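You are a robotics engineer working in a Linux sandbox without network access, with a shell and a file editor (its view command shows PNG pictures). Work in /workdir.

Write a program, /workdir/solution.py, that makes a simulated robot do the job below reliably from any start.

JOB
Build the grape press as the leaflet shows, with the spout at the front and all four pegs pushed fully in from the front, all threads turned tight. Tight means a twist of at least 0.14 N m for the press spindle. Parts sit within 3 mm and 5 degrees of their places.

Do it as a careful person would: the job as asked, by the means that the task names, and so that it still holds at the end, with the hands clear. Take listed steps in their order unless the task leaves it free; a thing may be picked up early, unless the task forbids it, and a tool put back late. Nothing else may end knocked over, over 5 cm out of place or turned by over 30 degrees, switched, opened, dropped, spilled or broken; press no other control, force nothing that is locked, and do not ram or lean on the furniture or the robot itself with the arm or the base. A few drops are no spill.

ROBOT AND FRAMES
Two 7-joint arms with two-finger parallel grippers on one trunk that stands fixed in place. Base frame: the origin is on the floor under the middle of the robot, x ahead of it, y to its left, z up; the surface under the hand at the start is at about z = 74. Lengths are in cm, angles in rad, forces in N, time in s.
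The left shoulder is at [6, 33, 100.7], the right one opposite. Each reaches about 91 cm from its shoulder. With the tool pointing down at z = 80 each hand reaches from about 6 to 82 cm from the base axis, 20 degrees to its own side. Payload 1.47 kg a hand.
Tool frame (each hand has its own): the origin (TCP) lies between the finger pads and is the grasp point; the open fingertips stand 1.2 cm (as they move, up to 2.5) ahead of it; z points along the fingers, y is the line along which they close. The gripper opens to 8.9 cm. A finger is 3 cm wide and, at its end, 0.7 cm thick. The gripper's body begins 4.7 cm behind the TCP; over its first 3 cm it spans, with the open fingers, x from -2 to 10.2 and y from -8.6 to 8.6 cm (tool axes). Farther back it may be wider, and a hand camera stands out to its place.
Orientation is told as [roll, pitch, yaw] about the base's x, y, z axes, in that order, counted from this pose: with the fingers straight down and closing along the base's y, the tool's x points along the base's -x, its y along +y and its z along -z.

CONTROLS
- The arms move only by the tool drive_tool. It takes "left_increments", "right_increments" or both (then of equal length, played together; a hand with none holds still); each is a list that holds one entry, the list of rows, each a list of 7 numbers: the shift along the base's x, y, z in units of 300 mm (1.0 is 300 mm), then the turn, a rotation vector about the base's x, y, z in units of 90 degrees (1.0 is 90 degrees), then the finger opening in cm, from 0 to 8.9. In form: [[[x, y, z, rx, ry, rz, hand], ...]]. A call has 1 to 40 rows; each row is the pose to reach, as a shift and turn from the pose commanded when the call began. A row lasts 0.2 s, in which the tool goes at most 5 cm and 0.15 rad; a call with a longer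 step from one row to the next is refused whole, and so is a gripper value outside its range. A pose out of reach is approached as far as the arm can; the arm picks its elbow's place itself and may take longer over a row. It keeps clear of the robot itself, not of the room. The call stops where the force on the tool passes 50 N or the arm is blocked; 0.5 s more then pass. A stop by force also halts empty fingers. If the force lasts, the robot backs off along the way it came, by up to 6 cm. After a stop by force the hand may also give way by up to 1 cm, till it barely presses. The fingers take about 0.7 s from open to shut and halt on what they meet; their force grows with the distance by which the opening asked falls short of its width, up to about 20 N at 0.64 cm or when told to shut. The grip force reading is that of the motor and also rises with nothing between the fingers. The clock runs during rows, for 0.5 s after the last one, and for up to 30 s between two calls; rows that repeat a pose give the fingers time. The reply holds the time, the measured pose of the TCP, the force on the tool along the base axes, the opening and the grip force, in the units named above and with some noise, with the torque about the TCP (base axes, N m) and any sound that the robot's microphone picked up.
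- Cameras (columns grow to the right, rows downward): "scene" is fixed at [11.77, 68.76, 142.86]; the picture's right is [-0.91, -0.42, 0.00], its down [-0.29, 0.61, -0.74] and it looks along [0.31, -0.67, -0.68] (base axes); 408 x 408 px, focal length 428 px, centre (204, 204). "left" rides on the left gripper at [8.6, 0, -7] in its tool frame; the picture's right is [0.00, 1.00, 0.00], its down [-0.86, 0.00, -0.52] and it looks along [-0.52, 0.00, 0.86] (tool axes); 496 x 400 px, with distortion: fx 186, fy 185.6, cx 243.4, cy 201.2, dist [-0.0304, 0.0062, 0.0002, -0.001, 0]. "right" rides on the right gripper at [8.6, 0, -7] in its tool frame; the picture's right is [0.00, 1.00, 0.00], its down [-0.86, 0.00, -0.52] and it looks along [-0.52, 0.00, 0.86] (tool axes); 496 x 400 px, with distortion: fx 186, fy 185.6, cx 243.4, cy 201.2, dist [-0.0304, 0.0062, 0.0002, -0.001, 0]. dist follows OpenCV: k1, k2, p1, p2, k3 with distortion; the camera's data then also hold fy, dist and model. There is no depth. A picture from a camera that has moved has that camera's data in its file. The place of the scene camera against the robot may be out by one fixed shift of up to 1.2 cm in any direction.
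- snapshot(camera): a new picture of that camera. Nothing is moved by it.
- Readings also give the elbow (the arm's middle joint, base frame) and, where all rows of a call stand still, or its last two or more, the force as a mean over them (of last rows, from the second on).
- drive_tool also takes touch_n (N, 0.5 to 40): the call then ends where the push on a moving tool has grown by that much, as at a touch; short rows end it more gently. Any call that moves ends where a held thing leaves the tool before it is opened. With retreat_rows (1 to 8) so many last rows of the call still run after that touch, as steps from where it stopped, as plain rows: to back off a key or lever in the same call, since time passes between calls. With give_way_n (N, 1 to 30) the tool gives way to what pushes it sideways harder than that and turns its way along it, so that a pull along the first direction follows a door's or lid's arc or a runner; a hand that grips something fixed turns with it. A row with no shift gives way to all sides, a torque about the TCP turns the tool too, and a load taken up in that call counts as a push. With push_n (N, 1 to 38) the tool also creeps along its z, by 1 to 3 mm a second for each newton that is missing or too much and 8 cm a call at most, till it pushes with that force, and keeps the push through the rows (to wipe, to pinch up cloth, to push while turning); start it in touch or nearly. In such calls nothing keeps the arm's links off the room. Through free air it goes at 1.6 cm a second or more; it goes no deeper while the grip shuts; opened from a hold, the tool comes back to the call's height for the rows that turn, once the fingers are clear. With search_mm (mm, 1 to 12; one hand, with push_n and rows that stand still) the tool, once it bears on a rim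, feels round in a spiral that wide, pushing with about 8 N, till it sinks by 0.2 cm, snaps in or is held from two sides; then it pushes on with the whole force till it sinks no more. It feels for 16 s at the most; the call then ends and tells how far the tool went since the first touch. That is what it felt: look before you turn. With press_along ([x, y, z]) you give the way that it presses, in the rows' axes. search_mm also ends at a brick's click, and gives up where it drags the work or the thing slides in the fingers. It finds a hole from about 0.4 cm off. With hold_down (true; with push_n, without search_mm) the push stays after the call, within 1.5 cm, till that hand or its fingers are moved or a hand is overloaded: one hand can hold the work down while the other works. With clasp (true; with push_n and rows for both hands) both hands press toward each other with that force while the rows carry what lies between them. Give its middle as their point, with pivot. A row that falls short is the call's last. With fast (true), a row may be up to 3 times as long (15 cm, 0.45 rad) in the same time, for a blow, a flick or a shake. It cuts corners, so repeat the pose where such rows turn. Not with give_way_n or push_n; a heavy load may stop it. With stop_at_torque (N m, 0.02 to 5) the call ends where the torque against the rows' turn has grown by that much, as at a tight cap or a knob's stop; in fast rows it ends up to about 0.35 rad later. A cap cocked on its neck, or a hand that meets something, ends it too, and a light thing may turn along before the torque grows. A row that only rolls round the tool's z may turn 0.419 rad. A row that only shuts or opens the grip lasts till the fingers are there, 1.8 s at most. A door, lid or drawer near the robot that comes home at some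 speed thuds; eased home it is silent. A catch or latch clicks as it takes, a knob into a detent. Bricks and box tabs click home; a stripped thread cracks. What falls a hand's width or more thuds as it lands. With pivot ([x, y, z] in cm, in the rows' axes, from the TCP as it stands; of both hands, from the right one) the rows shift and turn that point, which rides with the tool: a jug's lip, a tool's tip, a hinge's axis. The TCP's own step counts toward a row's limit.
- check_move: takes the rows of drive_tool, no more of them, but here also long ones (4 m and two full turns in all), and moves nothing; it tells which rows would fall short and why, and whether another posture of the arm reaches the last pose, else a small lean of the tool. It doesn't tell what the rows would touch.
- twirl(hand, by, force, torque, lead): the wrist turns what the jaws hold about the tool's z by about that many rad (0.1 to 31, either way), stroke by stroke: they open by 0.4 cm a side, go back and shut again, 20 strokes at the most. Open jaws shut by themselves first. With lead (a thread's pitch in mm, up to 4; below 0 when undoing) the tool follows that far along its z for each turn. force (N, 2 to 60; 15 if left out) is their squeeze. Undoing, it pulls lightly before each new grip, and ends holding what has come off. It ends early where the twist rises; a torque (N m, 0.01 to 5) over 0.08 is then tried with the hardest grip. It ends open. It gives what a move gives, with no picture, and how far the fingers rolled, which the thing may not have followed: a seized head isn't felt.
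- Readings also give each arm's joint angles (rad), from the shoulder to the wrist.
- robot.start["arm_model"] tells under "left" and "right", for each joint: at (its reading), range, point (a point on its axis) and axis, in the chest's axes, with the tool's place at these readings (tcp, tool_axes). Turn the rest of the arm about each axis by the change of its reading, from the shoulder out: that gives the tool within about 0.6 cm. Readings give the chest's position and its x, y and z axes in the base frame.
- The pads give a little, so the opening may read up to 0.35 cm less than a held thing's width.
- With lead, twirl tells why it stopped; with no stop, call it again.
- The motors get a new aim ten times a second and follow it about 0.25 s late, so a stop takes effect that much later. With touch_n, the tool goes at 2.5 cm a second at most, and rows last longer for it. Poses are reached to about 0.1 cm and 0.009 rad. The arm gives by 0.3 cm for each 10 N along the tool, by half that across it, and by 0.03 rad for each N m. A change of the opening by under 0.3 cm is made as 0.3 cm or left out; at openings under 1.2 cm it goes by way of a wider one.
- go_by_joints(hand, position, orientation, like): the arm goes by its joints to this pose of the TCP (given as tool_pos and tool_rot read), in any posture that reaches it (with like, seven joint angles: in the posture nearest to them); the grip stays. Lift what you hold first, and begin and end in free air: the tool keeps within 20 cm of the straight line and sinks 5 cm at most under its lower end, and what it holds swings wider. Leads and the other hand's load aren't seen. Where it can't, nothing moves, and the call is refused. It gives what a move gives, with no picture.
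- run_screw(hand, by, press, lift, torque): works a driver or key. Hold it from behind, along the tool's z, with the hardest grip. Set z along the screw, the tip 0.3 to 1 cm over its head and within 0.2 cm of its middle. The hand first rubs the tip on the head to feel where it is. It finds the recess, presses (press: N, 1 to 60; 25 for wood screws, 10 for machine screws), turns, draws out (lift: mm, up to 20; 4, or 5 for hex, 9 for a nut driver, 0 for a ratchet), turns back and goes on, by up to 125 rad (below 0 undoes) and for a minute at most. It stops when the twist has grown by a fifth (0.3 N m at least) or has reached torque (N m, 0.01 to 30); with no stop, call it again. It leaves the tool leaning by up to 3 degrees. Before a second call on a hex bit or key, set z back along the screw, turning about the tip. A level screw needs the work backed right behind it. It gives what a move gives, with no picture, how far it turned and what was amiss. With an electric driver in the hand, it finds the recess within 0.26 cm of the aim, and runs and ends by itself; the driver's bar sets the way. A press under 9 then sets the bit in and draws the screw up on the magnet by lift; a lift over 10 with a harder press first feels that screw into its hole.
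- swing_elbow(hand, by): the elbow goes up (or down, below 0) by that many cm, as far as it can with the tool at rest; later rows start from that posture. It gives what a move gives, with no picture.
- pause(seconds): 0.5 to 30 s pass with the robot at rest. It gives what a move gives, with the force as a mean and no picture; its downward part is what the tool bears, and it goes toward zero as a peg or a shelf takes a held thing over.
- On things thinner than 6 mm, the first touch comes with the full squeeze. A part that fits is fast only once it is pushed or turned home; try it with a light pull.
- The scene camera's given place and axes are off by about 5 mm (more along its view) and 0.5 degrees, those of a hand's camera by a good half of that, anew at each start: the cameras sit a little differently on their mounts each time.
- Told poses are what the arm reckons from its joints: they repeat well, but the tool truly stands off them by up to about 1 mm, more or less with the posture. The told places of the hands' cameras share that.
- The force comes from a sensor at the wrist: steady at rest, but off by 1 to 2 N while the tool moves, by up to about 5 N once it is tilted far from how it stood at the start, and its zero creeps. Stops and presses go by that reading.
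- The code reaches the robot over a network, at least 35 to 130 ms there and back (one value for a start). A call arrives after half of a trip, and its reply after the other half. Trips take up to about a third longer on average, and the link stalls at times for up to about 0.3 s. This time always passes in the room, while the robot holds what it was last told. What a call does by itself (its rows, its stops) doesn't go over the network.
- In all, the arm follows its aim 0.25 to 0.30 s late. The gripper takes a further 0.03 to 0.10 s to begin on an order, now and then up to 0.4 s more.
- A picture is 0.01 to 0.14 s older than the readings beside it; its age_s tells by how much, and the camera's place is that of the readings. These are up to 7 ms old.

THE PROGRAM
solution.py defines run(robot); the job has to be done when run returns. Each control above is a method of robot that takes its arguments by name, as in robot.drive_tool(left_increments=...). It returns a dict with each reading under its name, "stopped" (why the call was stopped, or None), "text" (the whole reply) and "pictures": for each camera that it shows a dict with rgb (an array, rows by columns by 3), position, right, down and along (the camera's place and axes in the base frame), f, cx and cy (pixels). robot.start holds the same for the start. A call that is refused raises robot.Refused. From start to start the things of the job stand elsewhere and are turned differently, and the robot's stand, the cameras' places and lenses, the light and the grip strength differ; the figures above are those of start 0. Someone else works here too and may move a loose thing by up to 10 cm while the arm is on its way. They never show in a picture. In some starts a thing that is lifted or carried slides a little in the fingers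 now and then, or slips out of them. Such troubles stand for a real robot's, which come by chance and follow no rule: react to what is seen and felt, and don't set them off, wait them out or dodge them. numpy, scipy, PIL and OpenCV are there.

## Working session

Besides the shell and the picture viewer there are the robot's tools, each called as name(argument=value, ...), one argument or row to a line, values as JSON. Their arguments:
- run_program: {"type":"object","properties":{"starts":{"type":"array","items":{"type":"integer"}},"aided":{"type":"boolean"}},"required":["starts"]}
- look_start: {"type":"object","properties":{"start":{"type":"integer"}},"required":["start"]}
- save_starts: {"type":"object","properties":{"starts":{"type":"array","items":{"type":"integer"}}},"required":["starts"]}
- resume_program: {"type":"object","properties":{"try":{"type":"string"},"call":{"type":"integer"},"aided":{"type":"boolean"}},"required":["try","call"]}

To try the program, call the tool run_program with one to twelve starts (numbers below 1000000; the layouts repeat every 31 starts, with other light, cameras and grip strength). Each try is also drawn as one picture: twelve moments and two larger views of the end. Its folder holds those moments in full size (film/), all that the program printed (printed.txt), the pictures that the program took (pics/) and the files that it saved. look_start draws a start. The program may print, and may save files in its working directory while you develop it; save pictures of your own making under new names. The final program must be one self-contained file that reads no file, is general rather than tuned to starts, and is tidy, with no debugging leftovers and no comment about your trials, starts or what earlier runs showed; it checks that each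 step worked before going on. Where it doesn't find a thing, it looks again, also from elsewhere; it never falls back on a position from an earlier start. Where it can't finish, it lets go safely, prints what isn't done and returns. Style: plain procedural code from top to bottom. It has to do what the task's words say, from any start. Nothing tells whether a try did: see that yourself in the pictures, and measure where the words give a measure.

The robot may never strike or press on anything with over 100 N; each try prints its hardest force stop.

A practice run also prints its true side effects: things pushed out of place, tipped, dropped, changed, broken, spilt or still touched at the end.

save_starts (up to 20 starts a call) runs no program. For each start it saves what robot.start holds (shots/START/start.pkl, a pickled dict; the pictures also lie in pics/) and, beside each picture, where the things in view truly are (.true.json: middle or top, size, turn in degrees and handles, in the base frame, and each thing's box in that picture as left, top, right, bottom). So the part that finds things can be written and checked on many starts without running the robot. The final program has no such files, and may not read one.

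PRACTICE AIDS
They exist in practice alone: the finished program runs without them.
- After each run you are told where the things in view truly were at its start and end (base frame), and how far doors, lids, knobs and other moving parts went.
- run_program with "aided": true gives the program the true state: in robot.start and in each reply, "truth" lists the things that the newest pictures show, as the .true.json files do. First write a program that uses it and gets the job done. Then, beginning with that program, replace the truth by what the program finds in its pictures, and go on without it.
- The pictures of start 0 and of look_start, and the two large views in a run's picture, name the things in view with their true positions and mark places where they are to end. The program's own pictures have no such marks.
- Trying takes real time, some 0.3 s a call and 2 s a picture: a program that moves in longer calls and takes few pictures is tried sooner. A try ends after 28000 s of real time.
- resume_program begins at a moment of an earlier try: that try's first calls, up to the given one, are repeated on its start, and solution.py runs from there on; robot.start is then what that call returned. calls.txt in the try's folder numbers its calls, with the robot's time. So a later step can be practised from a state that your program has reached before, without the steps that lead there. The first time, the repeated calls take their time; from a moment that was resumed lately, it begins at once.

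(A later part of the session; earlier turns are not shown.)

```bash
cd /workdir/dev; cat s5_do.py
```

```text
# ---------------------------------------------------------------- checking by eye

SURVEY = ((50, 60, 90, 30), (28, 44, 270, 15), (50, 45, 270, 15), (62, 30, 270, 30), (50, 30, 300, 30),
          (38, 30, 180, 30), (38, 15, 180, 30), (50, 15, 180, 30), (62, 15, 60, 30), (28, 12, 90, 15))
NEAR_REACHES, FAR_REACHES = (5, 4, 3, 2.5), (14, 10, 8, 6, 4, 3, 2.5, 2.5)


def survey():
    """Looks over the whole table with both hand cameras, each time from other places, and takes stock."""
    views, varied = [], np.sin(2.2 * state.surveys)
    for hand in HANDS:
        make_way_for(hand)
        set_fingers(hand, 0)
        for x, y, yaw, tilt in SURVEY:
            pose = pointing_down((x + 3 * varied, SIDE[hand] * (y - 4 * varied), 106), SIDE[hand] * yaw + 25 * varied, tilt)
            if go_to(hand, pose) or go_to(hand, shift(8 * Z) @ pose):
                views.append(snapshot(hand))
    take_stock(views)
    for base in loose("base"):
        base.pose, base.fitted = base.pose @ turn(Z, 180 * (base.pose[0, 0] < 0)), True
    state.surveys, state.stale = state.surveys + 1, False


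def refit(thing, views, narrow, wide):
    """Fits the thing to the pictures, by the wide belief only where that does clearly better; gives its likeness."""
    starts, results = [(thing.pose, narrow, NEAR_REACHES, 1.25), (thing.pose, wide, FAR_REACHES, 1)], []
    starts += [(thing.pose @ turn(Z, yaw), wide, NEAR_REACHES, 1.1) for yaw in (-20, 20) if thing.kind == "pan"]
    drop = thing.pose[2, 3] - TABLE - SPINDLE_DOWN
    if thing.kind == "spindle" and drop > 1:  # it drops through its nut if the thread doesn't take it
        starts.append((shift(-drop * Z) @ thing.pose, narrow, NEAR_REACHES, 1))
    for pose, belief, reaches, bonus in starts:
        thing.pose = pose
        fit([thing], views, [belief], reaches)
        results.append((likeness(thing, views), bonus, thing.pose))
    merit, _, thing.pose = max(results, key=lambda result: result[0] * result[1])
    return merit


def vanished(thing, view):
    """Whether the picture shows bare table where the thing is thought to be."""
    points = apply(thing.pose, skin(grown(thing.shape, -0.2), 0.6))
    points = points[(pixel_index(view, points) > 0) & (norm(points - view.place, axis=1) < 50)]
    for other in obstacles(thing):
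        points = points[~hidden(other, camera(view)[1], points)]
    return len(points) > 25 and colours(view)["table"][pixel_index(view, points)].mean() > 0.6


def look(hand):
    """A new picture, in which it is also checked that nothing has been moved away."""
    view = snapshot(hand)
    for thing in state.things:
        held = any(load and load.thing is thing for load in state.load.values())
        if not thing.fitted and not held and vanished(thing, view):
            forget(thing)
    return view


def check_on(hand, thing):
    """Looks from two sides where a part that the hand has just left has come to rest; tells whether it is seen."""
    views = [look(hand)]
    set_fingers(hand, 0)
    if any(travel(hand, posture) for posture in viewpoints(hand, thing, views[0].place)[:4]):
        views.append(look(hand))
    thing.merit = refit(thing, views, thing.belief + leeway(0.2, 1.5), thing.belief)
    if thing.merit < PLAUSIBLE:
        forget(thing)
    return thing.merit >= PLAUSIBLE


# ---------------------------------------------------------------- taking and placing

BEYOND = 0.7  # how far past its place a part is moved, so that it is felt to meet its seat
PECKS = ((0, 0), (0.25, 0), (-0.25, 0), (0, 0.25), (0, -0.25), (0.5, 0), (-0.5, 0))


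def holding(hand):
    width = state.load[hand].width
    return abs(state.reply[hand + "_grip_width"] - width) < min(0.45, width / 2)


def come_to(way, opening):
    """Brings a hand, opened so far, to the first pose of a way."""
    if not make_way_for(way.hand):
        return False
    set_fingers(way.hand, opening)
    return travel(way.hand, way.joints[0], way.chain[0])


def draw_back(hand, opening):
    set_fingers(hand, opening)
    state.load[hand] = None
    move(hand, tool(hand) @ shift(-STANDOFF * Z), 1.5)


def pick_up(thing, take):
    """Looks at the part from close by, grips it and lifts it; tells whether the hand holds it."""
    hand = take.hand
    if not come_to(take, take.opening):
        state.shunned.append(take.chain[1])
        return False
    confirmed = any(lost.kind == thing.kind and near(thing.kind, lost.pose, thing.pose, 0.8, 5) for lost in state.lost)
    least = PLAUSIBLE if confirmed else max(PLAUSIBLE, 0.6 * thing.merit)
    merit = refit(thing, [look(hand)], thing.belief + leeway(0.25, 1.5), ON_TABLE)
    pose = thing.pose @ take.twin @ take.grip.pose
    elsewhere = np.abs((pose - take.chain[1]) * (8, 8, 8, 1)).max() > 0.6
    if merit < (max(least, 0.45) if elsewhere else least):
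        forget(thing)
    if state.stale or elsewhere:
        return False
    if move(hand, pose @ shift(-4.5 * Z)) and move(hand, pose, 0.5, touch_n=6):
        set_fingers(hand, 0)
        state.load[hand] = SimpleNamespace(thing=thing, pose=inv(take.grip.pose), width=take.grip.width)
        if holding(hand):
            move(hand, take.chain[2] @ inv(take.chain[1]) @ pose, 1.0)
            return True
    draw_back(hand, take.opening)
    state.shunned.append(pose)
    forget(thing)
    return False


def feel_in(hand, goal, pose):
    """Moves the tool gently to the pose and a little beyond; gives how far short of it the part met something."""
    beyond = 0 if state.load[hand].thing.kind == "peg" else BEYOND
    for force, enough in ((4, 0.1), (4, 0.3), (12, 0.3)):
        free = move(hand, shift(beyond * goal.way) @ pose, 0.2, touch_n=force)
        short = (pose[:3, 3] - tool(hand)[:3, 3]) @ goal.way
        if short < enough or goal.snug and short > goal.depth - 0.7 or not holding(hand):
            break
    return -np.inf if free and beyond else short


def held_sideways(hand):
    """Whether the part in the hand is felt to stick in something."""
    start = tool(hand)
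    free = move(hand, start @ shift(np.copysign(1.6, -start[2, 1]) * Y), 0.1, touch_n=3)
    move(hand, start)
    return not free


def insert(hand, goal, pose):
    """Puts the part in its seat; where it meets a rim, it tries next to it. Tells whether it may be let go of."""
    across = np.cross(goal.way, tool(hand)[:3, 1])
    across /= norm(across)
    for a, b in PECKS:
        end = shift(a * across + b * np.cross(goal.way, across)) @ pose
        before = shift(-(goal.depth + 0.6) * goal.way) @ end
        move(hand, before, 0.7, touch_n=5)
        short = feel_in(hand, goal, end)
        if goal.snug and state.load[hand].thing.kind == "peg" and short < 0.3 and not held_sideways(hand):
            short = -np.inf
        if not holding(hand) or not goal.snug or -1 < short < max(0.35, goal.depth - 2):
            return True
        move(hand, before, 1.0)
        if short < -1:
            break
    return False


def deliver(hand, goals):
    """Carries the part in the hand to one of the goals and puts it in; gives the way by which that was done."""
    load = state.load[hand]
    grip = SimpleNamespace(pose=inv(load.pose), openings=(load.width + GAP, load.width + TIGHT_GAP), cost=0)
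    ways = ways_to_place(load.thing.kind, [SimpleNamespace(hand=hand, grip=grip)], goals, obstacles(load.thing))
    ways = sorted(ways, key=effort)[:6]
    way = next((way for way in ways if holding(hand) and travel(hand, way.joints[0], way.chain[0])), None)
    if way is None or not holding(hand):
        return None
    if insert(hand, way.goal, way.chain[1]):
        return way
    move(hand, way.chain[0], 1.0)
    state.shunned.append(way.chain[1])
    return None


def put_back(take):
    """Puts the part in the hand down where it was taken or, failing that, right below."""
    hand = take.hand
    returned = travel(hand, take.joints[2], take.chain[2])
    pose = take.chain[1] if returned else shift((TABLE - tool(hand)[2, 3]) * Z) @ tool(hand)
    if holding(hand):
        feel_in(hand, goal_at(pose), pose)
    state.shunned.append(pose)


def transfer(plan):
    """Carries out a plan, and notes where the part is afterwards. A peg in its hole is later checked by feel."""
    thing, hand = plan.thing, plan.take.hand
    if not pick_up(thing, plan.take):
        return
    way = deliver(hand, plan.goals)
    for poses in resting_places(thing):
        if way is None and holding(hand):
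            way = deliver(hand, [goal_at(shift(BEYOND * Z) @ pose) for pose in poses])
    if way is None and holding(hand):
        put_back(plan.take)
    if way is None and not holding(hand):
        state.load[hand] = None
        forget(thing)
        return
    if way:
        thing.pose, thing.belief = way.goal.pose, ANYHOW
        if not way.goal.snug:
            thing.pose, thing.belief = at_rest(thing), ON_TABLE
    draw_back(hand, (way or plan.take).opening)
    if not (way and way.goal.snug and thing.kind == "peg"):
        check_on(hand, thing)


# ---------------------------------------------------------------- centring, pushing home and tightening

FRAME_GIVE = 0.7  # how far the top of the frame rocks back in its joints under a firm push
TIGHT = 0.22  # N m, well over what is asked


def centre_stack(block):
    """Centres block and plate by shutting the fingers on the block from two sides; tells whether it still sits."""
    axis = fitted("base")[0].pose[:2, 3]
    centred = new_thing("block", shift((*axis, places("block")[0].pose[2, 3])))
    takes = sorted(ways_to_take(centred, obstacles(block), BLOCK_GRIPS), key=effort)
    take = next((take for take in takes[:6] if come_to(take, take.opening)), None)
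    if take is None:
        return True
    hand = take.hand
    against, along = wrist_play(hand)
    for roll in (0, 90 if along > against else -90):
        pose = take.chain[1] @ turn(Z, roll)
        for _ in range(4):
            there = move(hand, pose, 1.0, touch_n=6)
            if not there or norm(tool(hand)[:2, 3] - axis) < 0.05:
                break
        if not there:
            break
        set_fingers(hand, 0)
        set_fingers(hand, take.opening)
    draw_back(hand, take.opening)
    for thing in (block, *fitted("plate")):
        thing.pose = shift((*axis, thing.pose[2, 3]))
    return check_on(hand, block) and sits_at(block, places("block")[0])


def come_to_push(peg, home):
    """Brings shut fingers in front of the peg; gives the way in which they are to push it."""
    return next((push for push in ways_to_push(peg, home, PEG_OUT + 2)[:6] if come_to(push, 0)), None)


def push_to(push, way, beyond, force):
    """Pushes toward so far beyond the peg's home, with that force at most; gives how far beyond it the fingers came."""
    pushing = -np.dot(state.reply[push.hand + "_wrist_force"], way)
    move(push.hand, shift(beyond * way) @ push.home, 0.15, touch_n=float(np.clip(force - pushing, 3, 40)))
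    return (tool(push.hand)[:3, 3] - push.home[:3, 3]) @ way


def push_home(peg, goal):
    """Pushes a peg that sticks in its hole fully in; tells whether it is felt to stand fast there."""
    home, give = goal.pose @ shift(PEG_OUT * Z), FRAME_GIVE if fitted("beam") else 0.1
    for _ in range(3):
        push = come_to_push(peg, home)
        if push is None:
            break
        move(push.hand, shift(-(PEG_OUT + 0.8) * goal.way) @ push.home, 0.5, touch_n=6)
        depths = []
        for force in (30, 36, 38, 38):
            depths.append(push_to(push, goal.way, give + 1.6, force) - give)
            if len(depths) > 1 and depths[-1] - depths[-2] < 0.08:
                break
        move(push.hand, push.chain[0], 1.0)
        peg.pose = shift(min(max(depths), 0) * goal.way) @ home
        if -0.28 < max(depths) < 0.5:
            for beam in fitted("beam"):
                check_on(push.hand, beam)
            return True
        state.shunned.append(push.chain[1])
    return False


def reseat(peg):
    """Eases a peg that may have crept out back home, without rocking the frame; tells whether it is there."""
    push, way = come_to_push(peg, peg.pose), peg.pose[:3, 2]
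    if push is None:
        return False
    move(push.hand, shift(-1.2 * way) @ push.home, 0.5, touch_n=6)
    aim = depth = 0.2
    for _ in range(4):
        aim += 0.2 - depth
        depth = push_to(push, way, min(aim, 1.5), 30)
        if depth > 0.1:
            break
    move(push.hand, push.chain[0], 1.0)
    return depth > -0.15


def twist(hand):
    return state.reply[hand + "_torque"][2]


def clockwise(hand, angle, step):
    """Rows that turn the tool clockwise, seen from above."""
    count = int(np.clip(np.ceil(abs(angle) / step), 1, 40))
    return [[0, 0, 0, 0, 0, -angle * k / count / (np.pi / 2), state.opening[hand]] for k in range(1, count + 1)]


def wrist_play(hand):
    """How far the wrist, pointing down, can still roll against and with the clock."""
    arm, joints = state.arms[hand], measured_joints(hand)
    play = np.array([joints[6] - arm.low[6], arm.high[6] - joints[6]]) - 0.2
    return play if forward(hand, joints[None])[1][0, 6, 2] < 0 else play[::-1]


def stroke(hand, idle):
    """Gives the gripped spindle half a turn, slowly where it resists; tells whether it took the full twist."""
    if not drive(hand, clockwise(hand, min(np.pi, wrist_play(hand)[1]), 0.2), push_n=4, stop_at_torque=0.08):
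        return False
    for _ in range(3):
        borne, play = twist(hand) - idle, wrist_play(hand)[1]
        if borne >= TIGHT or play < 0.1:
            break
        stopped = drive(hand, clockwise(hand, min(0.8, play), 0.02), stop_at_torque=max(0.03, TIGHT - borne))
        if stopped:
            return "torque" in stopped
    return twist(hand) - idle >= TIGHT


def find_thread(hand, height):
    """Lifts the gripped spindle, whose tip is at this height, and if it comes loose lowers it on to the thread's start."""
    start = tool(hand)
    seat = shift((TABLE + SPINDLE_UP - height) * Z) @ start
    move(hand, shift(BEYOND * Z) @ seat, 0.1, touch_n=4)
    if tool(hand)[2, 3] > start[2, 3] + 1:
        move(hand, shift(BEYOND * Z) @ seat, 0.1, touch_n=4)
        move(hand, shift(-BEYOND * Z) @ seat, 0.1, touch_n=4)


def tighten():
    """Screws the spindle down by its hub; tells whether it ended down and tight."""
    spindle, nut = fitted("spindle")[0], fitted("beam")[0].pose[:2, 3]
    takes = sorted(ways_to_take(spindle, obstacles(spindle), HUB_GRIPS), key=effort)
    hand = next((take.hand for take in takes if come_to(take, take.opening)), None)
    for _ in range(24 if hand else 0):
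        refit(spindle, [look(hand)], leeway((0.1, 0.1, 0.15), (1, 1, 3)), leeway((0.2, 0.2, 0.6), (2, 2, 20)))
        above = shift((*nut, spindle.pose[2, 3] + STANDOFF)) @ turn(Z, np.degrees(np.arctan2(*spindle.pose[1::-1, 0])))
        above = above @ HUB_GRIPS[0].pose
        back = wrist_play(hand)[0]
        drive(hand, clockwise(hand, (back + turn_between(above, tool(hand))[2]) % np.pi - back, 0.4))
        above = min((above, above @ turn(Z, 180)), key=lambda pose: norm(turn_between(pose, tool(hand))))
        tight = False
        if move(hand, shift(-3.5 * Z) @ above) and move(hand, shift(-STANDOFF * Z) @ above, 0.5, touch_n=6):
            idle = twist(hand)
            set_fingers(hand, 0)
            start = tool(hand)
            if abs(state.reply[hand + "_grip_width"] - HUB_GRIPS[0].width) < 0.45:
                tight = stroke(hand, idle)
                if not tight and spindle.pose[2, 3] < TABLE + SPINDLE_DOWN + 0.2:
                    find_thread(hand, spindle.pose[2, 3])
                spindle.pose = tool(hand) @ inv(start) @ spindle.pose
        draw_back(hand, HUB_GRIPS[0].openings[0])
        if tight and spindle.pose[2, 3] < TABLE + SPINDLE_DOWN + 0.4:
            return True
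    return False


# ---------------------------------------------------------------- the job

def begin(robot):
    """Reads the robot's state and takes both arms to the sides."""
    state.robot, state.reply = robot, robot.start
    state.arms = {hand: read_arm(hand) for hand in HANDS}
    state.opening = {hand: 0.0 for hand in HANDS}
    state.load = {hand: None for hand in HANDS}
    state.cameras = {hand: camera_on(hand, robot.start["pictures"][hand]) for hand in HANDS}
    state.mounts = {hand: np.zeros(6) for hand in HANDS}
    state.things, state.lost, state.clutter, state.shunned = [], [], [UNSEEN], []
    state.surveys, state.stale, state.doubtful = 0, True, True
    for hand in HANDS:
        pose = tool(hand)
        move(hand, shift((0, SIDE[hand] * max(0, 34 - SIDE[hand] * pose[1, 3]), 108 - pose[2, 3])) @ pose)
    for hand in HANDS:
        park(hand)
    state.parked, state.rest = arms_now(), {hand: measured_joints(hand) for hand in HANDS}


def steps_left():
    """The kinds of the parts that are still to be fitted, in the leaflet's order."""
    steps = list(STEPS)
    for thing in state.things:
        if thing.fitted and thing.kind in PARTS:
            steps.remove(thing.kind)
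    return steps


def secure(part, goal):
    """Does what a part still needs once it is in its seat; tells whether it is then in its place."""
    if part.kind == "peg":
        return push_home(part, goal)
    return part.kind != "block" or centre_stack(part)


def add_part(steps):
    """Does the first of these steps; tells whether the part is in its place."""
    kind = steps[0]
    for attempt in range(14):
        goals = places(kind) if fitted("base") else []
        part, goal = next((pair for pair in product(loose(kind), goals) if sits_at(*pair)), (None, None))
        if part and (kind not in STACKED or off_centre(part) < 0.19 + 0.02 * attempt):
            part.fitted = secure(part, goal)
            if part.fitted:
                return True
            forget(part)
        elif state.stale or not loose(kind) or not goals:
            survey()
            state.stale = state.doubtful and state.surveys < 3
            if fitted("base") and not state.stale:
                for plan in filter(None, map(plan_aside, boxed_in(steps))):
                    transfer(plan)
        else:
            plan = plan_step(loose(kind), goals)
            state.stale = plan is None
            if plan:
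                transfer(plan)
    return False


def reseat_upper_pegs():
    """Work on the spindle shakes the frame, and with it these pegs; tells whether both are home again."""
    return all([reseat(peg) for peg in fitted("peg") if peg.pose[2, 3] > TABLE + 10])


def run(robot):
    """Fits the parts in the leaflet's order, tightens the spindle and takes the hands clear."""
    begin(robot)
    for _ in range(2 * len(STEPS)):
        if not steps_left() or not add_part(steps_left()):
            break
    if steps_left():
        print("Not done: fitting", ", ".join(steps_left()), "and tightening the spindle.")
    else:
        reseat_upper_pegs()
        if not tighten():
            print("Not done: the spindle isn't tight.")
        elif not reseat_upper_pegs():
            print("Not done: an upper peg isn't fully in.")
        else:
            print(f"The press is built, and its spindle took a twist of {TIGHT} N m.")
    for hand in HANDS:
        park(hand)
```

```bash
cd /workdir/dev; cat s4_plan.py
```

```text
# ---------------------------------------------------------------- planning how to take and place a part

GAP, TIGHT_GAP = 1.6, 0.9  # how much wider than a part the fingers open, where there is room and where there is little
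STANDOFF = 7.0  # how far back the hand halts to look at a part
LIFTS = [4 * Z] + [apply(turn(Z, yaw), np.array([aside, 0, up]))[0] for aside, up in ((2, 4), (4, 3), (5, 1.2))
                   for yaw in range(0, 360, 30)]
HOVER = 2.5  # how far short of touching a part halts before it is put in
PEG_OUT = 2.2  # how far a peg is left sticking out before it is pushed home
SPINDLE_UP, SPINDLE_DOWN = 20.3, 17.5  # the heights of its tip over the table: at the thread's start, and on the block
DOWN = turn(Y, 180)


def grips(frame, width, tilts=(0,), depths=(0,), cost=0.0):
    """Ways to grip a part at a frame of its own, along whose z the fingers point and along whose y they close."""
    return [SimpleNamespace(pose=frame @ turn(Y, tilt) @ turn(Z, flip) @ shift((depth - fingertip(width)) * Z),
                            width=width, openings=(width + GAP, width + TIGHT_GAP), cost=cost + max(depths) - depth)
            for tilt, flip, depth in product(tilts, (0, 180), depths)]


def unhindered(kind, candidates):
    """The grips in which only the pads touch the part."""
    surface = skin(SHAPES[kind], 0.5)
    return [grip for grip in candidates if distance_to(HAND_BODY, apply(inv(grip.pose), surface)).min() > 0.7
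            and distance_to(SHAPES[kind], apply(grip.pose, hand_points(grip.width + 0.6)[0])).min() > 0.2]


WALL = DOWN @ turn(Z, 90)
HUB_GRIPS = grips(shift(7.6 * Z) @ WALL, 3.2)
BLOCK_GRIPS = grips(shift(0.5 * Z) @ DOWN, 4.2)
GRIPS = {
    "pan": [grip for angle in (0, 68.5, -68.5, 112, -112) for grip in grips(
        turn(Z, angle) @ shift((6.17, 0, 0.75)) @ turn(Y, 8.5) @ WALL, 0.5, cost=abs(angle) / 200)],
    "basket": grips(shift((4.7, 0, 5.5)) @ WALL, 1.07) + grips(shift((4.7, 0, 5.5)) @ WALL, 1.07, (-20, 20), cost=1.5),
    "plate": grips(shift(1.6 * Z) @ DOWN, 3.15) + grips(shift(2.0 * Z) @ DOWN, 3.15, (20,), cost=1.5),
    "block": BLOCK_GRIPS + grips(shift(0.9 * Z) @ DOWN, 4.2, (20,), cost=1.5),
    "post": unhindered("post", [grip for z in (0, 2.2, 4.4) for spin, width in ((0, 3.6), (90, 3.2)) for grip in grips(
        shift(z * Z) @ turn(Z, spin), width, range(15, 181, 15), (1.0, 0.6, 0.2), z / 15)]),
    "peg": [grip for z in (-1.3, -1.7, -2.1) for grip in grips(shift(z * Z), 1.8, (45, 60, 75, 90), (0.7, 0.4), -1.3 - z)],
    "beam": unhindered("beam", [grip for y in (0, 2.5, 5) for grip in grips(
        shift((0, y, 1.8)) @ WALL, 4.8, (-30, -15, 0, 15, 30), (1.0, 0.2), y / 4)]),
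    "spindle": HUB_GRIPS + unhindered("spindle", [
        grip for z in (4.7, 5.4) for spin in (0, 8, -8, 16, -16, 30, -30, 90) for grip in grips(
            shift(z * Z) @ turn(Z, spin), 2.05, (75, 90, 105, 120, 135), (0.8, 0.55, 0.35), 1.0)]),
}
LAST_RESORTS = {
    "post": unhindered("post", [grip for spin, width in ((0, 2.55), (90, 1.5)) for grip in grips(
        shift(8.3 * Z) @ turn(Z, spin), width, range(45, 136, 15), (1.0, 0.6), 1.0)]),
    "peg": [grip for z, width in ((-1.0, 1.8), (2.0, 1.0), (3.5, 1.0), (5.0, 1.0)) for grip in grips(
        shift(z * Z), width, range(30, 151, 15), (0.4, 0.2), 1.0)],
}
PUSHES = [SimpleNamespace(pose=shift(-2 * Z) @ turn(Y, tilt) @ shift((1.5, 0, -fingertip(0))) @ turn(Z, flip),
                          openings=(0, 0), cost=abs(tilt - 40) / 40) for tilt in (25, 40, 55, 70) for flip in (0, 180)]
TWINS = {**ALIKE, **{kind: [turn(Z, angle) for angle in range(0, 360, 15)] for kind in ROUND}}


def goal_at(pose, depth=0.0, way=-Z):
    """A place for a part: on the table, or so deep in a seat that it enters along this way."""
    return SimpleNamespace(pose=pose, depth=depth, way=way, snug=depth > 0)


def sits_at(thing, goal):
    """Whether the part is in this seat; a peg or the spindle may be more or less far in, and turned any way."""
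    play = {"peg": (-1.2, PEG_OUT), "spindle": (0, SPINDLE_UP - SPINDLE_DOWN)}.get(thing.kind, (0, 0))
    along = np.clip((middle(thing) - middle(new_thing(thing.kind, goal.pose))) @ goal.way, *play)
    distance, angle = offset(thing.kind, thing.pose, shift(along * goal.way) @ goal.pose)
    if thing.kind in ("peg", "spindle"):
        return distance < 0.6 and thing.pose[:3, 2] @ goal.pose[:3, 2] > np.cos(np.radians(7))
    return distance < 0.45 and angle < 3.5


def off_centre(thing):
    return norm((thing.pose - fitted("base")[0].pose)[:2, 3])


def hand_room(chains, openings, things):
    """The room to spare round the open hand on its way along each chain of three tool poses."""
    spare = np.full(len(chains), 1.0)
    for opening in set(openings):
        points, pads = hand_points(opening)
        for share, end in ((0, 0), *product((0.35, 1), (0, 2))):
            clear = (spare > 0) & (openings == opening)
            poses = (1 - share) * chains[clear, 1] + share * chains[clear, end]
            spare[clear] = np.minimum(spare[clear], room(apply(poses, points), pads, things) + share * 0.2)
    return spare


def workable(options, hands, things):
    """For each option and hand that can follow its chain of tool poses clear of the things, a costed copy."""
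    options = [option for option in options if option.chain[1][2, 2] < 0.1]
    if not options:
        return []
    state.idle = state.parked
    chains = np.array([option.chain for option in options])
    wide, narrow = np.transpose([option.grip.openings for option in options])
    nearby = [t for t in things if norm(chains[:, 1, :3, 3] - middle(t), axis=1).min() < SIZE[t.kind] + 28]
    spare = hand_room(chains, wide, nearby)
    tight = spare <= 0
    openings = np.where(tight, narrow, wide)
    spare[tight] = hand_room(chains[tight], openings[tight], nearby).clip(None, 0.1)
    found = []
    for hand in hands:
        wrists = chains[:, 1, :3, 3] - 25 * chains[:, 1, :3, 2]
        chosen = np.flatnonzero((spare > 0) & (norm(wrists - state.arms[hand].points[1], axis=1) < 73))
        if len(chosen):
            for k, joints, cost in zip(chosen, *postures(hand, chains[chosen], things)):
                cost += 1.5 * (1 - spare[k]) ** 2 + (1 + chains[k, 1, 2, 2]) ** 2 + 0.7 * tight[k]
                cost += 2 * sum(np.abs((pose - chains[k, 1]) * (6, 6, 6, 1)).max() < 1 for pose in state.shunned)
                if np.isfinite(cost):
                    found.append(SimpleNamespace(**vars(options[k]), hand=hand, joints=joints, opening=openings[k],
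                                                 cost=cost))
    return found


def leans_on(other, thing):
    return not other.fitted and not near(other.kind, other.pose, at_rest(other), 0.6, 6) \
        and distance_to(thing.shape, apply(inv(thing.pose) @ other.pose, skin(other.shape, 0.5))).min() < 0.4


def ways_to_take(thing, things, candidates=None):
    """The ways in which a hand can come to the part, grip it and lift it."""
    if any(other.kind in ("post", "spindle") and middle(other)[2] > middle(thing)[2] and leans_on(other, thing)
           for other in things):
        return []
    lift = next((lift for lift in LIFTS if not in_the_way(
        thing, [shift(share * lift) @ thing.pose for share in (0.4, 0.7, 1.0, 1.3)], things)), None)
    choices = [(candidates or GRIPS[thing.kind], (0,))]
    if thing.kind == "post":  # the fingers roll a post square as they shut
        choices.append((GRIPS["post"], (-12, 12)))
    for chosen, rolls in choices + [(LAST_RESORTS.get(thing.kind, []), (0,))]:
        options = []
        for grip, twin, roll in product(chosen, TWINS[thing.kind], rolls):
            pose = thing.pose @ twin @ turn(Z, roll) @ grip.pose
            if lift is not None and abs(pose[2, 1]) < 0.7:
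                options.append(SimpleNamespace(grip=grip, twin=twin @ turn(Z, roll),
                                               chain=[pose @ shift(-STANDOFF * Z), pose, shift(lift) @ pose]))
        takes = workable(options, HANDS, things)
        if takes:
            break
    return takes


def ways_to_place(kind, takes, goals, things):
    """The ways in which the hands, with the grips of these takes, can put the part in and draw back."""
    options = []
    for grip, twin, goal in product({id(take.grip): take.grip for take in takes}.values(), TWINS[kind], goals):
        pose = goal.pose @ twin @ grip.pose
        options.append(SimpleNamespace(grip=grip, twin=twin, goal=goal, chain=[
            shift(-(goal.depth + HOVER) * goal.way) @ pose, pose, pose @ shift(-STANDOFF * Z)]))
    return workable(options, {take.hand for take in takes}, things)


def ways_to_push(peg, home, back):
    """The ways in which shut fingers can push the peg home, from that far back and with room beyond; the best first."""
    options = []
    for push, twin in product(PUSHES, TWINS["peg"]):
        pose = home @ twin @ push.pose
        start, beyond = (shift(along * home[:3, 2]) @ pose for along in (-back, 0.6))
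        options.append(SimpleNamespace(grip=push, home=pose, chain=[start, beyond, start @ shift(-4 * Z)]))
    return sorted(workable(options, HANDS, obstacles(peg)), key=effort)


def viewpoints(hand, thing, former):
    """Postures in which the hand's camera sees much of the thing, from another side than before; the best first."""
    points = apply(thing.pose, np.random.default_rng(0).permutation(skin(thing.shape, 0.5))[:50])
    target = middle(thing)
    tools = np.array([pointing_down(target, yaw, tilt) @ turn(Z, roll) @ shift(-(back + SIZE[thing.kind] / 2) * Z)
                      for yaw, tilt, roll, back in product(range(0, 360, 30), (15, 40), range(0, 360, 90), (12, 20))])
    tools = tools[room(apply(tools, hand_points(0)[0]), hand_points(0)[1], obstacles()) > 1.9]
    joints, costs = postures(hand, tools[:, None], obstacles()) if len(tools) else (np.zeros((0, 1, 7)), [])
    screens = [t for t in obstacles(thing) if norm(middle(t) - target) < SIZE[t.kind] + 8]
    found = []
    for pose, posture, cost in zip(tools, joints[:, 0], costs):
        if cost < 2:
            eye = apply(pose, CAMERA)[0]
            share = 1 - np.any([np.zeros(len(points))] + [hidden(screen, eye, points) for screen in screens], axis=0).mean()
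            aside = norm(np.cross(eye - target, former - target)) / norm(eye - target) / norm(former - target)
            detour = cost + 0.5 * np.abs(posture - measured_joints(hand)).sum()
            found.append((share * (0.2 + aside) / norm(eye - target) / (4 + detour), posture))
    return [posture for _, posture in sorted(found, key=lambda item: -item[0])]


def effort(way):
    """The cost of a way, with that of getting there from the arm's present posture."""
    return way.cost + way.grip.cost + 0.15 * np.abs(way.joints[0] - measured_joints(way.hand)).sum()


def in_the_way(thing, poses, things):
    """Whether the part, in these poses, would run deeper into one of the things than it seems to be now."""
    surface = skin(thing.shape, 0.8)
    points = np.array([apply(pose, surface) for pose in [thing.pose, *poses]])
    gaps = [distance_to(t.shape, apply(inv(t.pose), points)).min(axis=1) for t in things]
    return any(gap[1:].min() < min(0, gap[0] - 0.05) for gap in gaps)


def plan_transfer(thing, goals, things):
    """The best way to take the part and the way to put it in at one of the goals; None if there is none."""
    goals = [goal for goal in goals if not in_the_way(
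        thing, [shift(-back * goal.way) @ goal.pose for back in np.linspace(0, goal.depth + HOVER, 5)],
        [t for t in things if not t.fitted])]
    takes = ways_to_take(thing, things) if goals else []
    pairs = [(take.cost + place.cost + take.grip.cost + 0.1 * np.abs(take.joints[2] - place.joints[0]).sum(), take, place)
             for place in ways_to_place(thing.kind, takes, goals, things) for take in takes
             if take.hand == place.hand and take.grip is place.grip]
    for _ in range(16):
        if not pairs:
            break
        cost, take, place = min(pairs, key=lambda pair: pair[0])
        load = SimpleNamespace(thing=thing, pose=inv(take.grip.pose))
        if not route(take.hand, state.rest[take.hand], take.joints[0], take.opening, None, things + [thing]):
            pairs = [pair for pair in pairs if pair[1] is not take]
        elif not route(take.hand, take.joints[2], place.joints[0], take.grip.width, load, things):
            pairs = [pair for pair in pairs if pair[1] is not take or pair[2] is not place]
        else:
            return SimpleNamespace(thing=thing, take=take, place=place, goals=goals, cost=cost)
    return None


def free_spots(thing):
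    """Spots on the table with room round them for the part, the best first."""
    spots = np.array([(x, y, TABLE + 2) for x in range(30, 72, 3) for y in range(-60, 61, 3)])
    gaps = [distance_to(t.shape, apply(inv(t.pose), spots)) for t in obstacles(thing)]
    spare = np.min(gaps + [over_table(spots) + 2], axis=0) - SIZE[thing.kind]
    ahead = apply(inv(fitted("base")[0].pose), spots)
    usable = (spare > 1) & ((ahead[:, 0] > 0) | (np.abs(ahead[:, 1]) > POST_Y + SIZE[thing.kind] + 5))
    worth = spare.clip(None, 7) - 0.08 * norm(spots - middle(thing), axis=1) - 0.1 * np.abs(spots[:, 0] - 50)
    chosen = []
    for spot in spots[usable][np.argsort(-worth[usable])]:
        if all(norm(spot - other) > 10 for other in chosen):
            chosen.append(spot)
    return chosen


def resting_places(thing):
    """For each of a few free spots, the poses in which the part can be put down there."""
    rest = at_rest(thing)
    rest = shift((*-apply(rest, CENTRE[thing.kind])[0, :2], 0)) @ rest
    yaws = (0,) if thing.kind in ("basket", "plate", "block") else range(0, 360, 45)
    return [[shift((*spot[:2], 0)) @ turn(Z, yaw) @ rest for yaw in yaws] for spot in free_spots(thing)[:10]]


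def plan_aside(thing, goals=()):
    """A plan to put the part down on a free spot; with goals, such that it can be taken on to one of them."""
    things = obstacles(thing)
    if not ways_to_take(thing, things):
        return None
    for poses in resting_places(thing):
        poses = [pose for pose in poses if not goals or plan_transfer(new_thing(thing.kind, pose), goals, things)]
        plan = plan_transfer(thing, [goal_at(pose) for pose in poses], things)
        if plan:
            return plan
    return None


def plan_step(parts, goals):
    """A plan to put one of the parts in or, failing that, one that makes way for it or gives a better hold on it."""
    plans = [plan for plan in (plan_transfer(part, goals, obstacles(part)) for part in parts) if plan]
    if plans:
        return min(plans, key=lambda plan: plan.cost)
    for part in parts:
        sites = np.array([middle(part)] + [goal.pose[:3, 3] for goal in goals])
        for other in obstacles(part):
            gap = distance_to(other.shape, apply(inv(other.pose), sites)).min()
            if other.kind in PARTS and not other.fitted and gap < 16:
                plan = plan_transfer(part, goals, obstacles(part, other)) and plan_aside(other)
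                if plan:
                    return plan
    return next(filter(None, (plan_aside(part, goals) for part in parts)), None)


def fitted(kind):
    return [thing for thing in state.things if thing.kind == kind and thing.fitted]


def loose(kind):
    return [thing for thing in state.things if thing.kind == kind and not thing.fitted]


def places(kind):
    """The places on the press, as far as it is built, where the next part of this kind may go."""
    base = fitted("base")[0].pose

    def centred(host, height, share):
        """The place at this height, moved from the base's axis toward that of the host by a share."""
        axes = [thing.pose[:3, 3] + thing.pose[:3, 2] * (TABLE + height - thing.pose[2, 3]) / thing.pose[2, 2]
                for thing in fitted(host)]
        return shift((*share * (np.mean(axes, axis=0) - base[:3, 3])[:2], height)) @ base

    if kind == "post":
        goals = [goal_at(base @ shift((0, s * POST_Y, 12.2)), 3.5) for s in BOTH]
    elif kind == "peg":
        level = fitted("beam")[0].pose @ shift(1.8 * Z) if fitted("beam") else base @ shift(4.2 * Z)
        level = level @ turn(Z, 180 * (level[0, 0] < 0))
        goals = [goal_at(level @ shift((-2.4 - PEG_OUT, s * POST_Y, 0)) @ LYING, 3.2, level[:3, 0]) for s in BOTH]
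    else:
        host, height, share, depth = {"pan": ("base", 6.0, 0, 1.5), "basket": ("pan", 6.4, 0.3, 2.0),
                                      "plate": ("basket", 11.6, 0.5, 2.6), "block": ("plate", 15.0, 0.9, 1.2),
                                      "beam": ("post", 18.4, 0.7, 3.5), "spindle": ("beam", SPINDLE_UP, 1, 2.0)}[kind]
        goals = [goal_at(centred(host, height, share), depth)]
    if kind == "spindle":
        goals = [goal_at(goals[0].pose @ turn(Z, yaw), goals[0].depth) for yaw in range(0, 180, 30)]
    return [goal for goal in goals if not any(near(kind, goal.pose, t.pose, 4, 181) for t in fitted(kind))]


def boxed_in(steps):
    """The parts that will be hard to get at when their turn comes, because of the press as it will then stand."""
    things, found = state.things, []
    state.things = [SimpleNamespace(**vars(thing), real=thing) for thing in things]
    for kind in steps:
        parts = loose(kind)
        if not parts:
            break
        if kind in ("post", "beam", "spindle"):
            fixed = [t for t in obstacles() if t.fitted or t.kind not in PARTS]
            found += [part.real for part in parts if not any(take.cost < 2.5 for take in ways_to_take(part, fixed))]
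        parts[0].pose, parts[0].fitted = places(kind)[0].pose, True
    state.things = things
    return found
```

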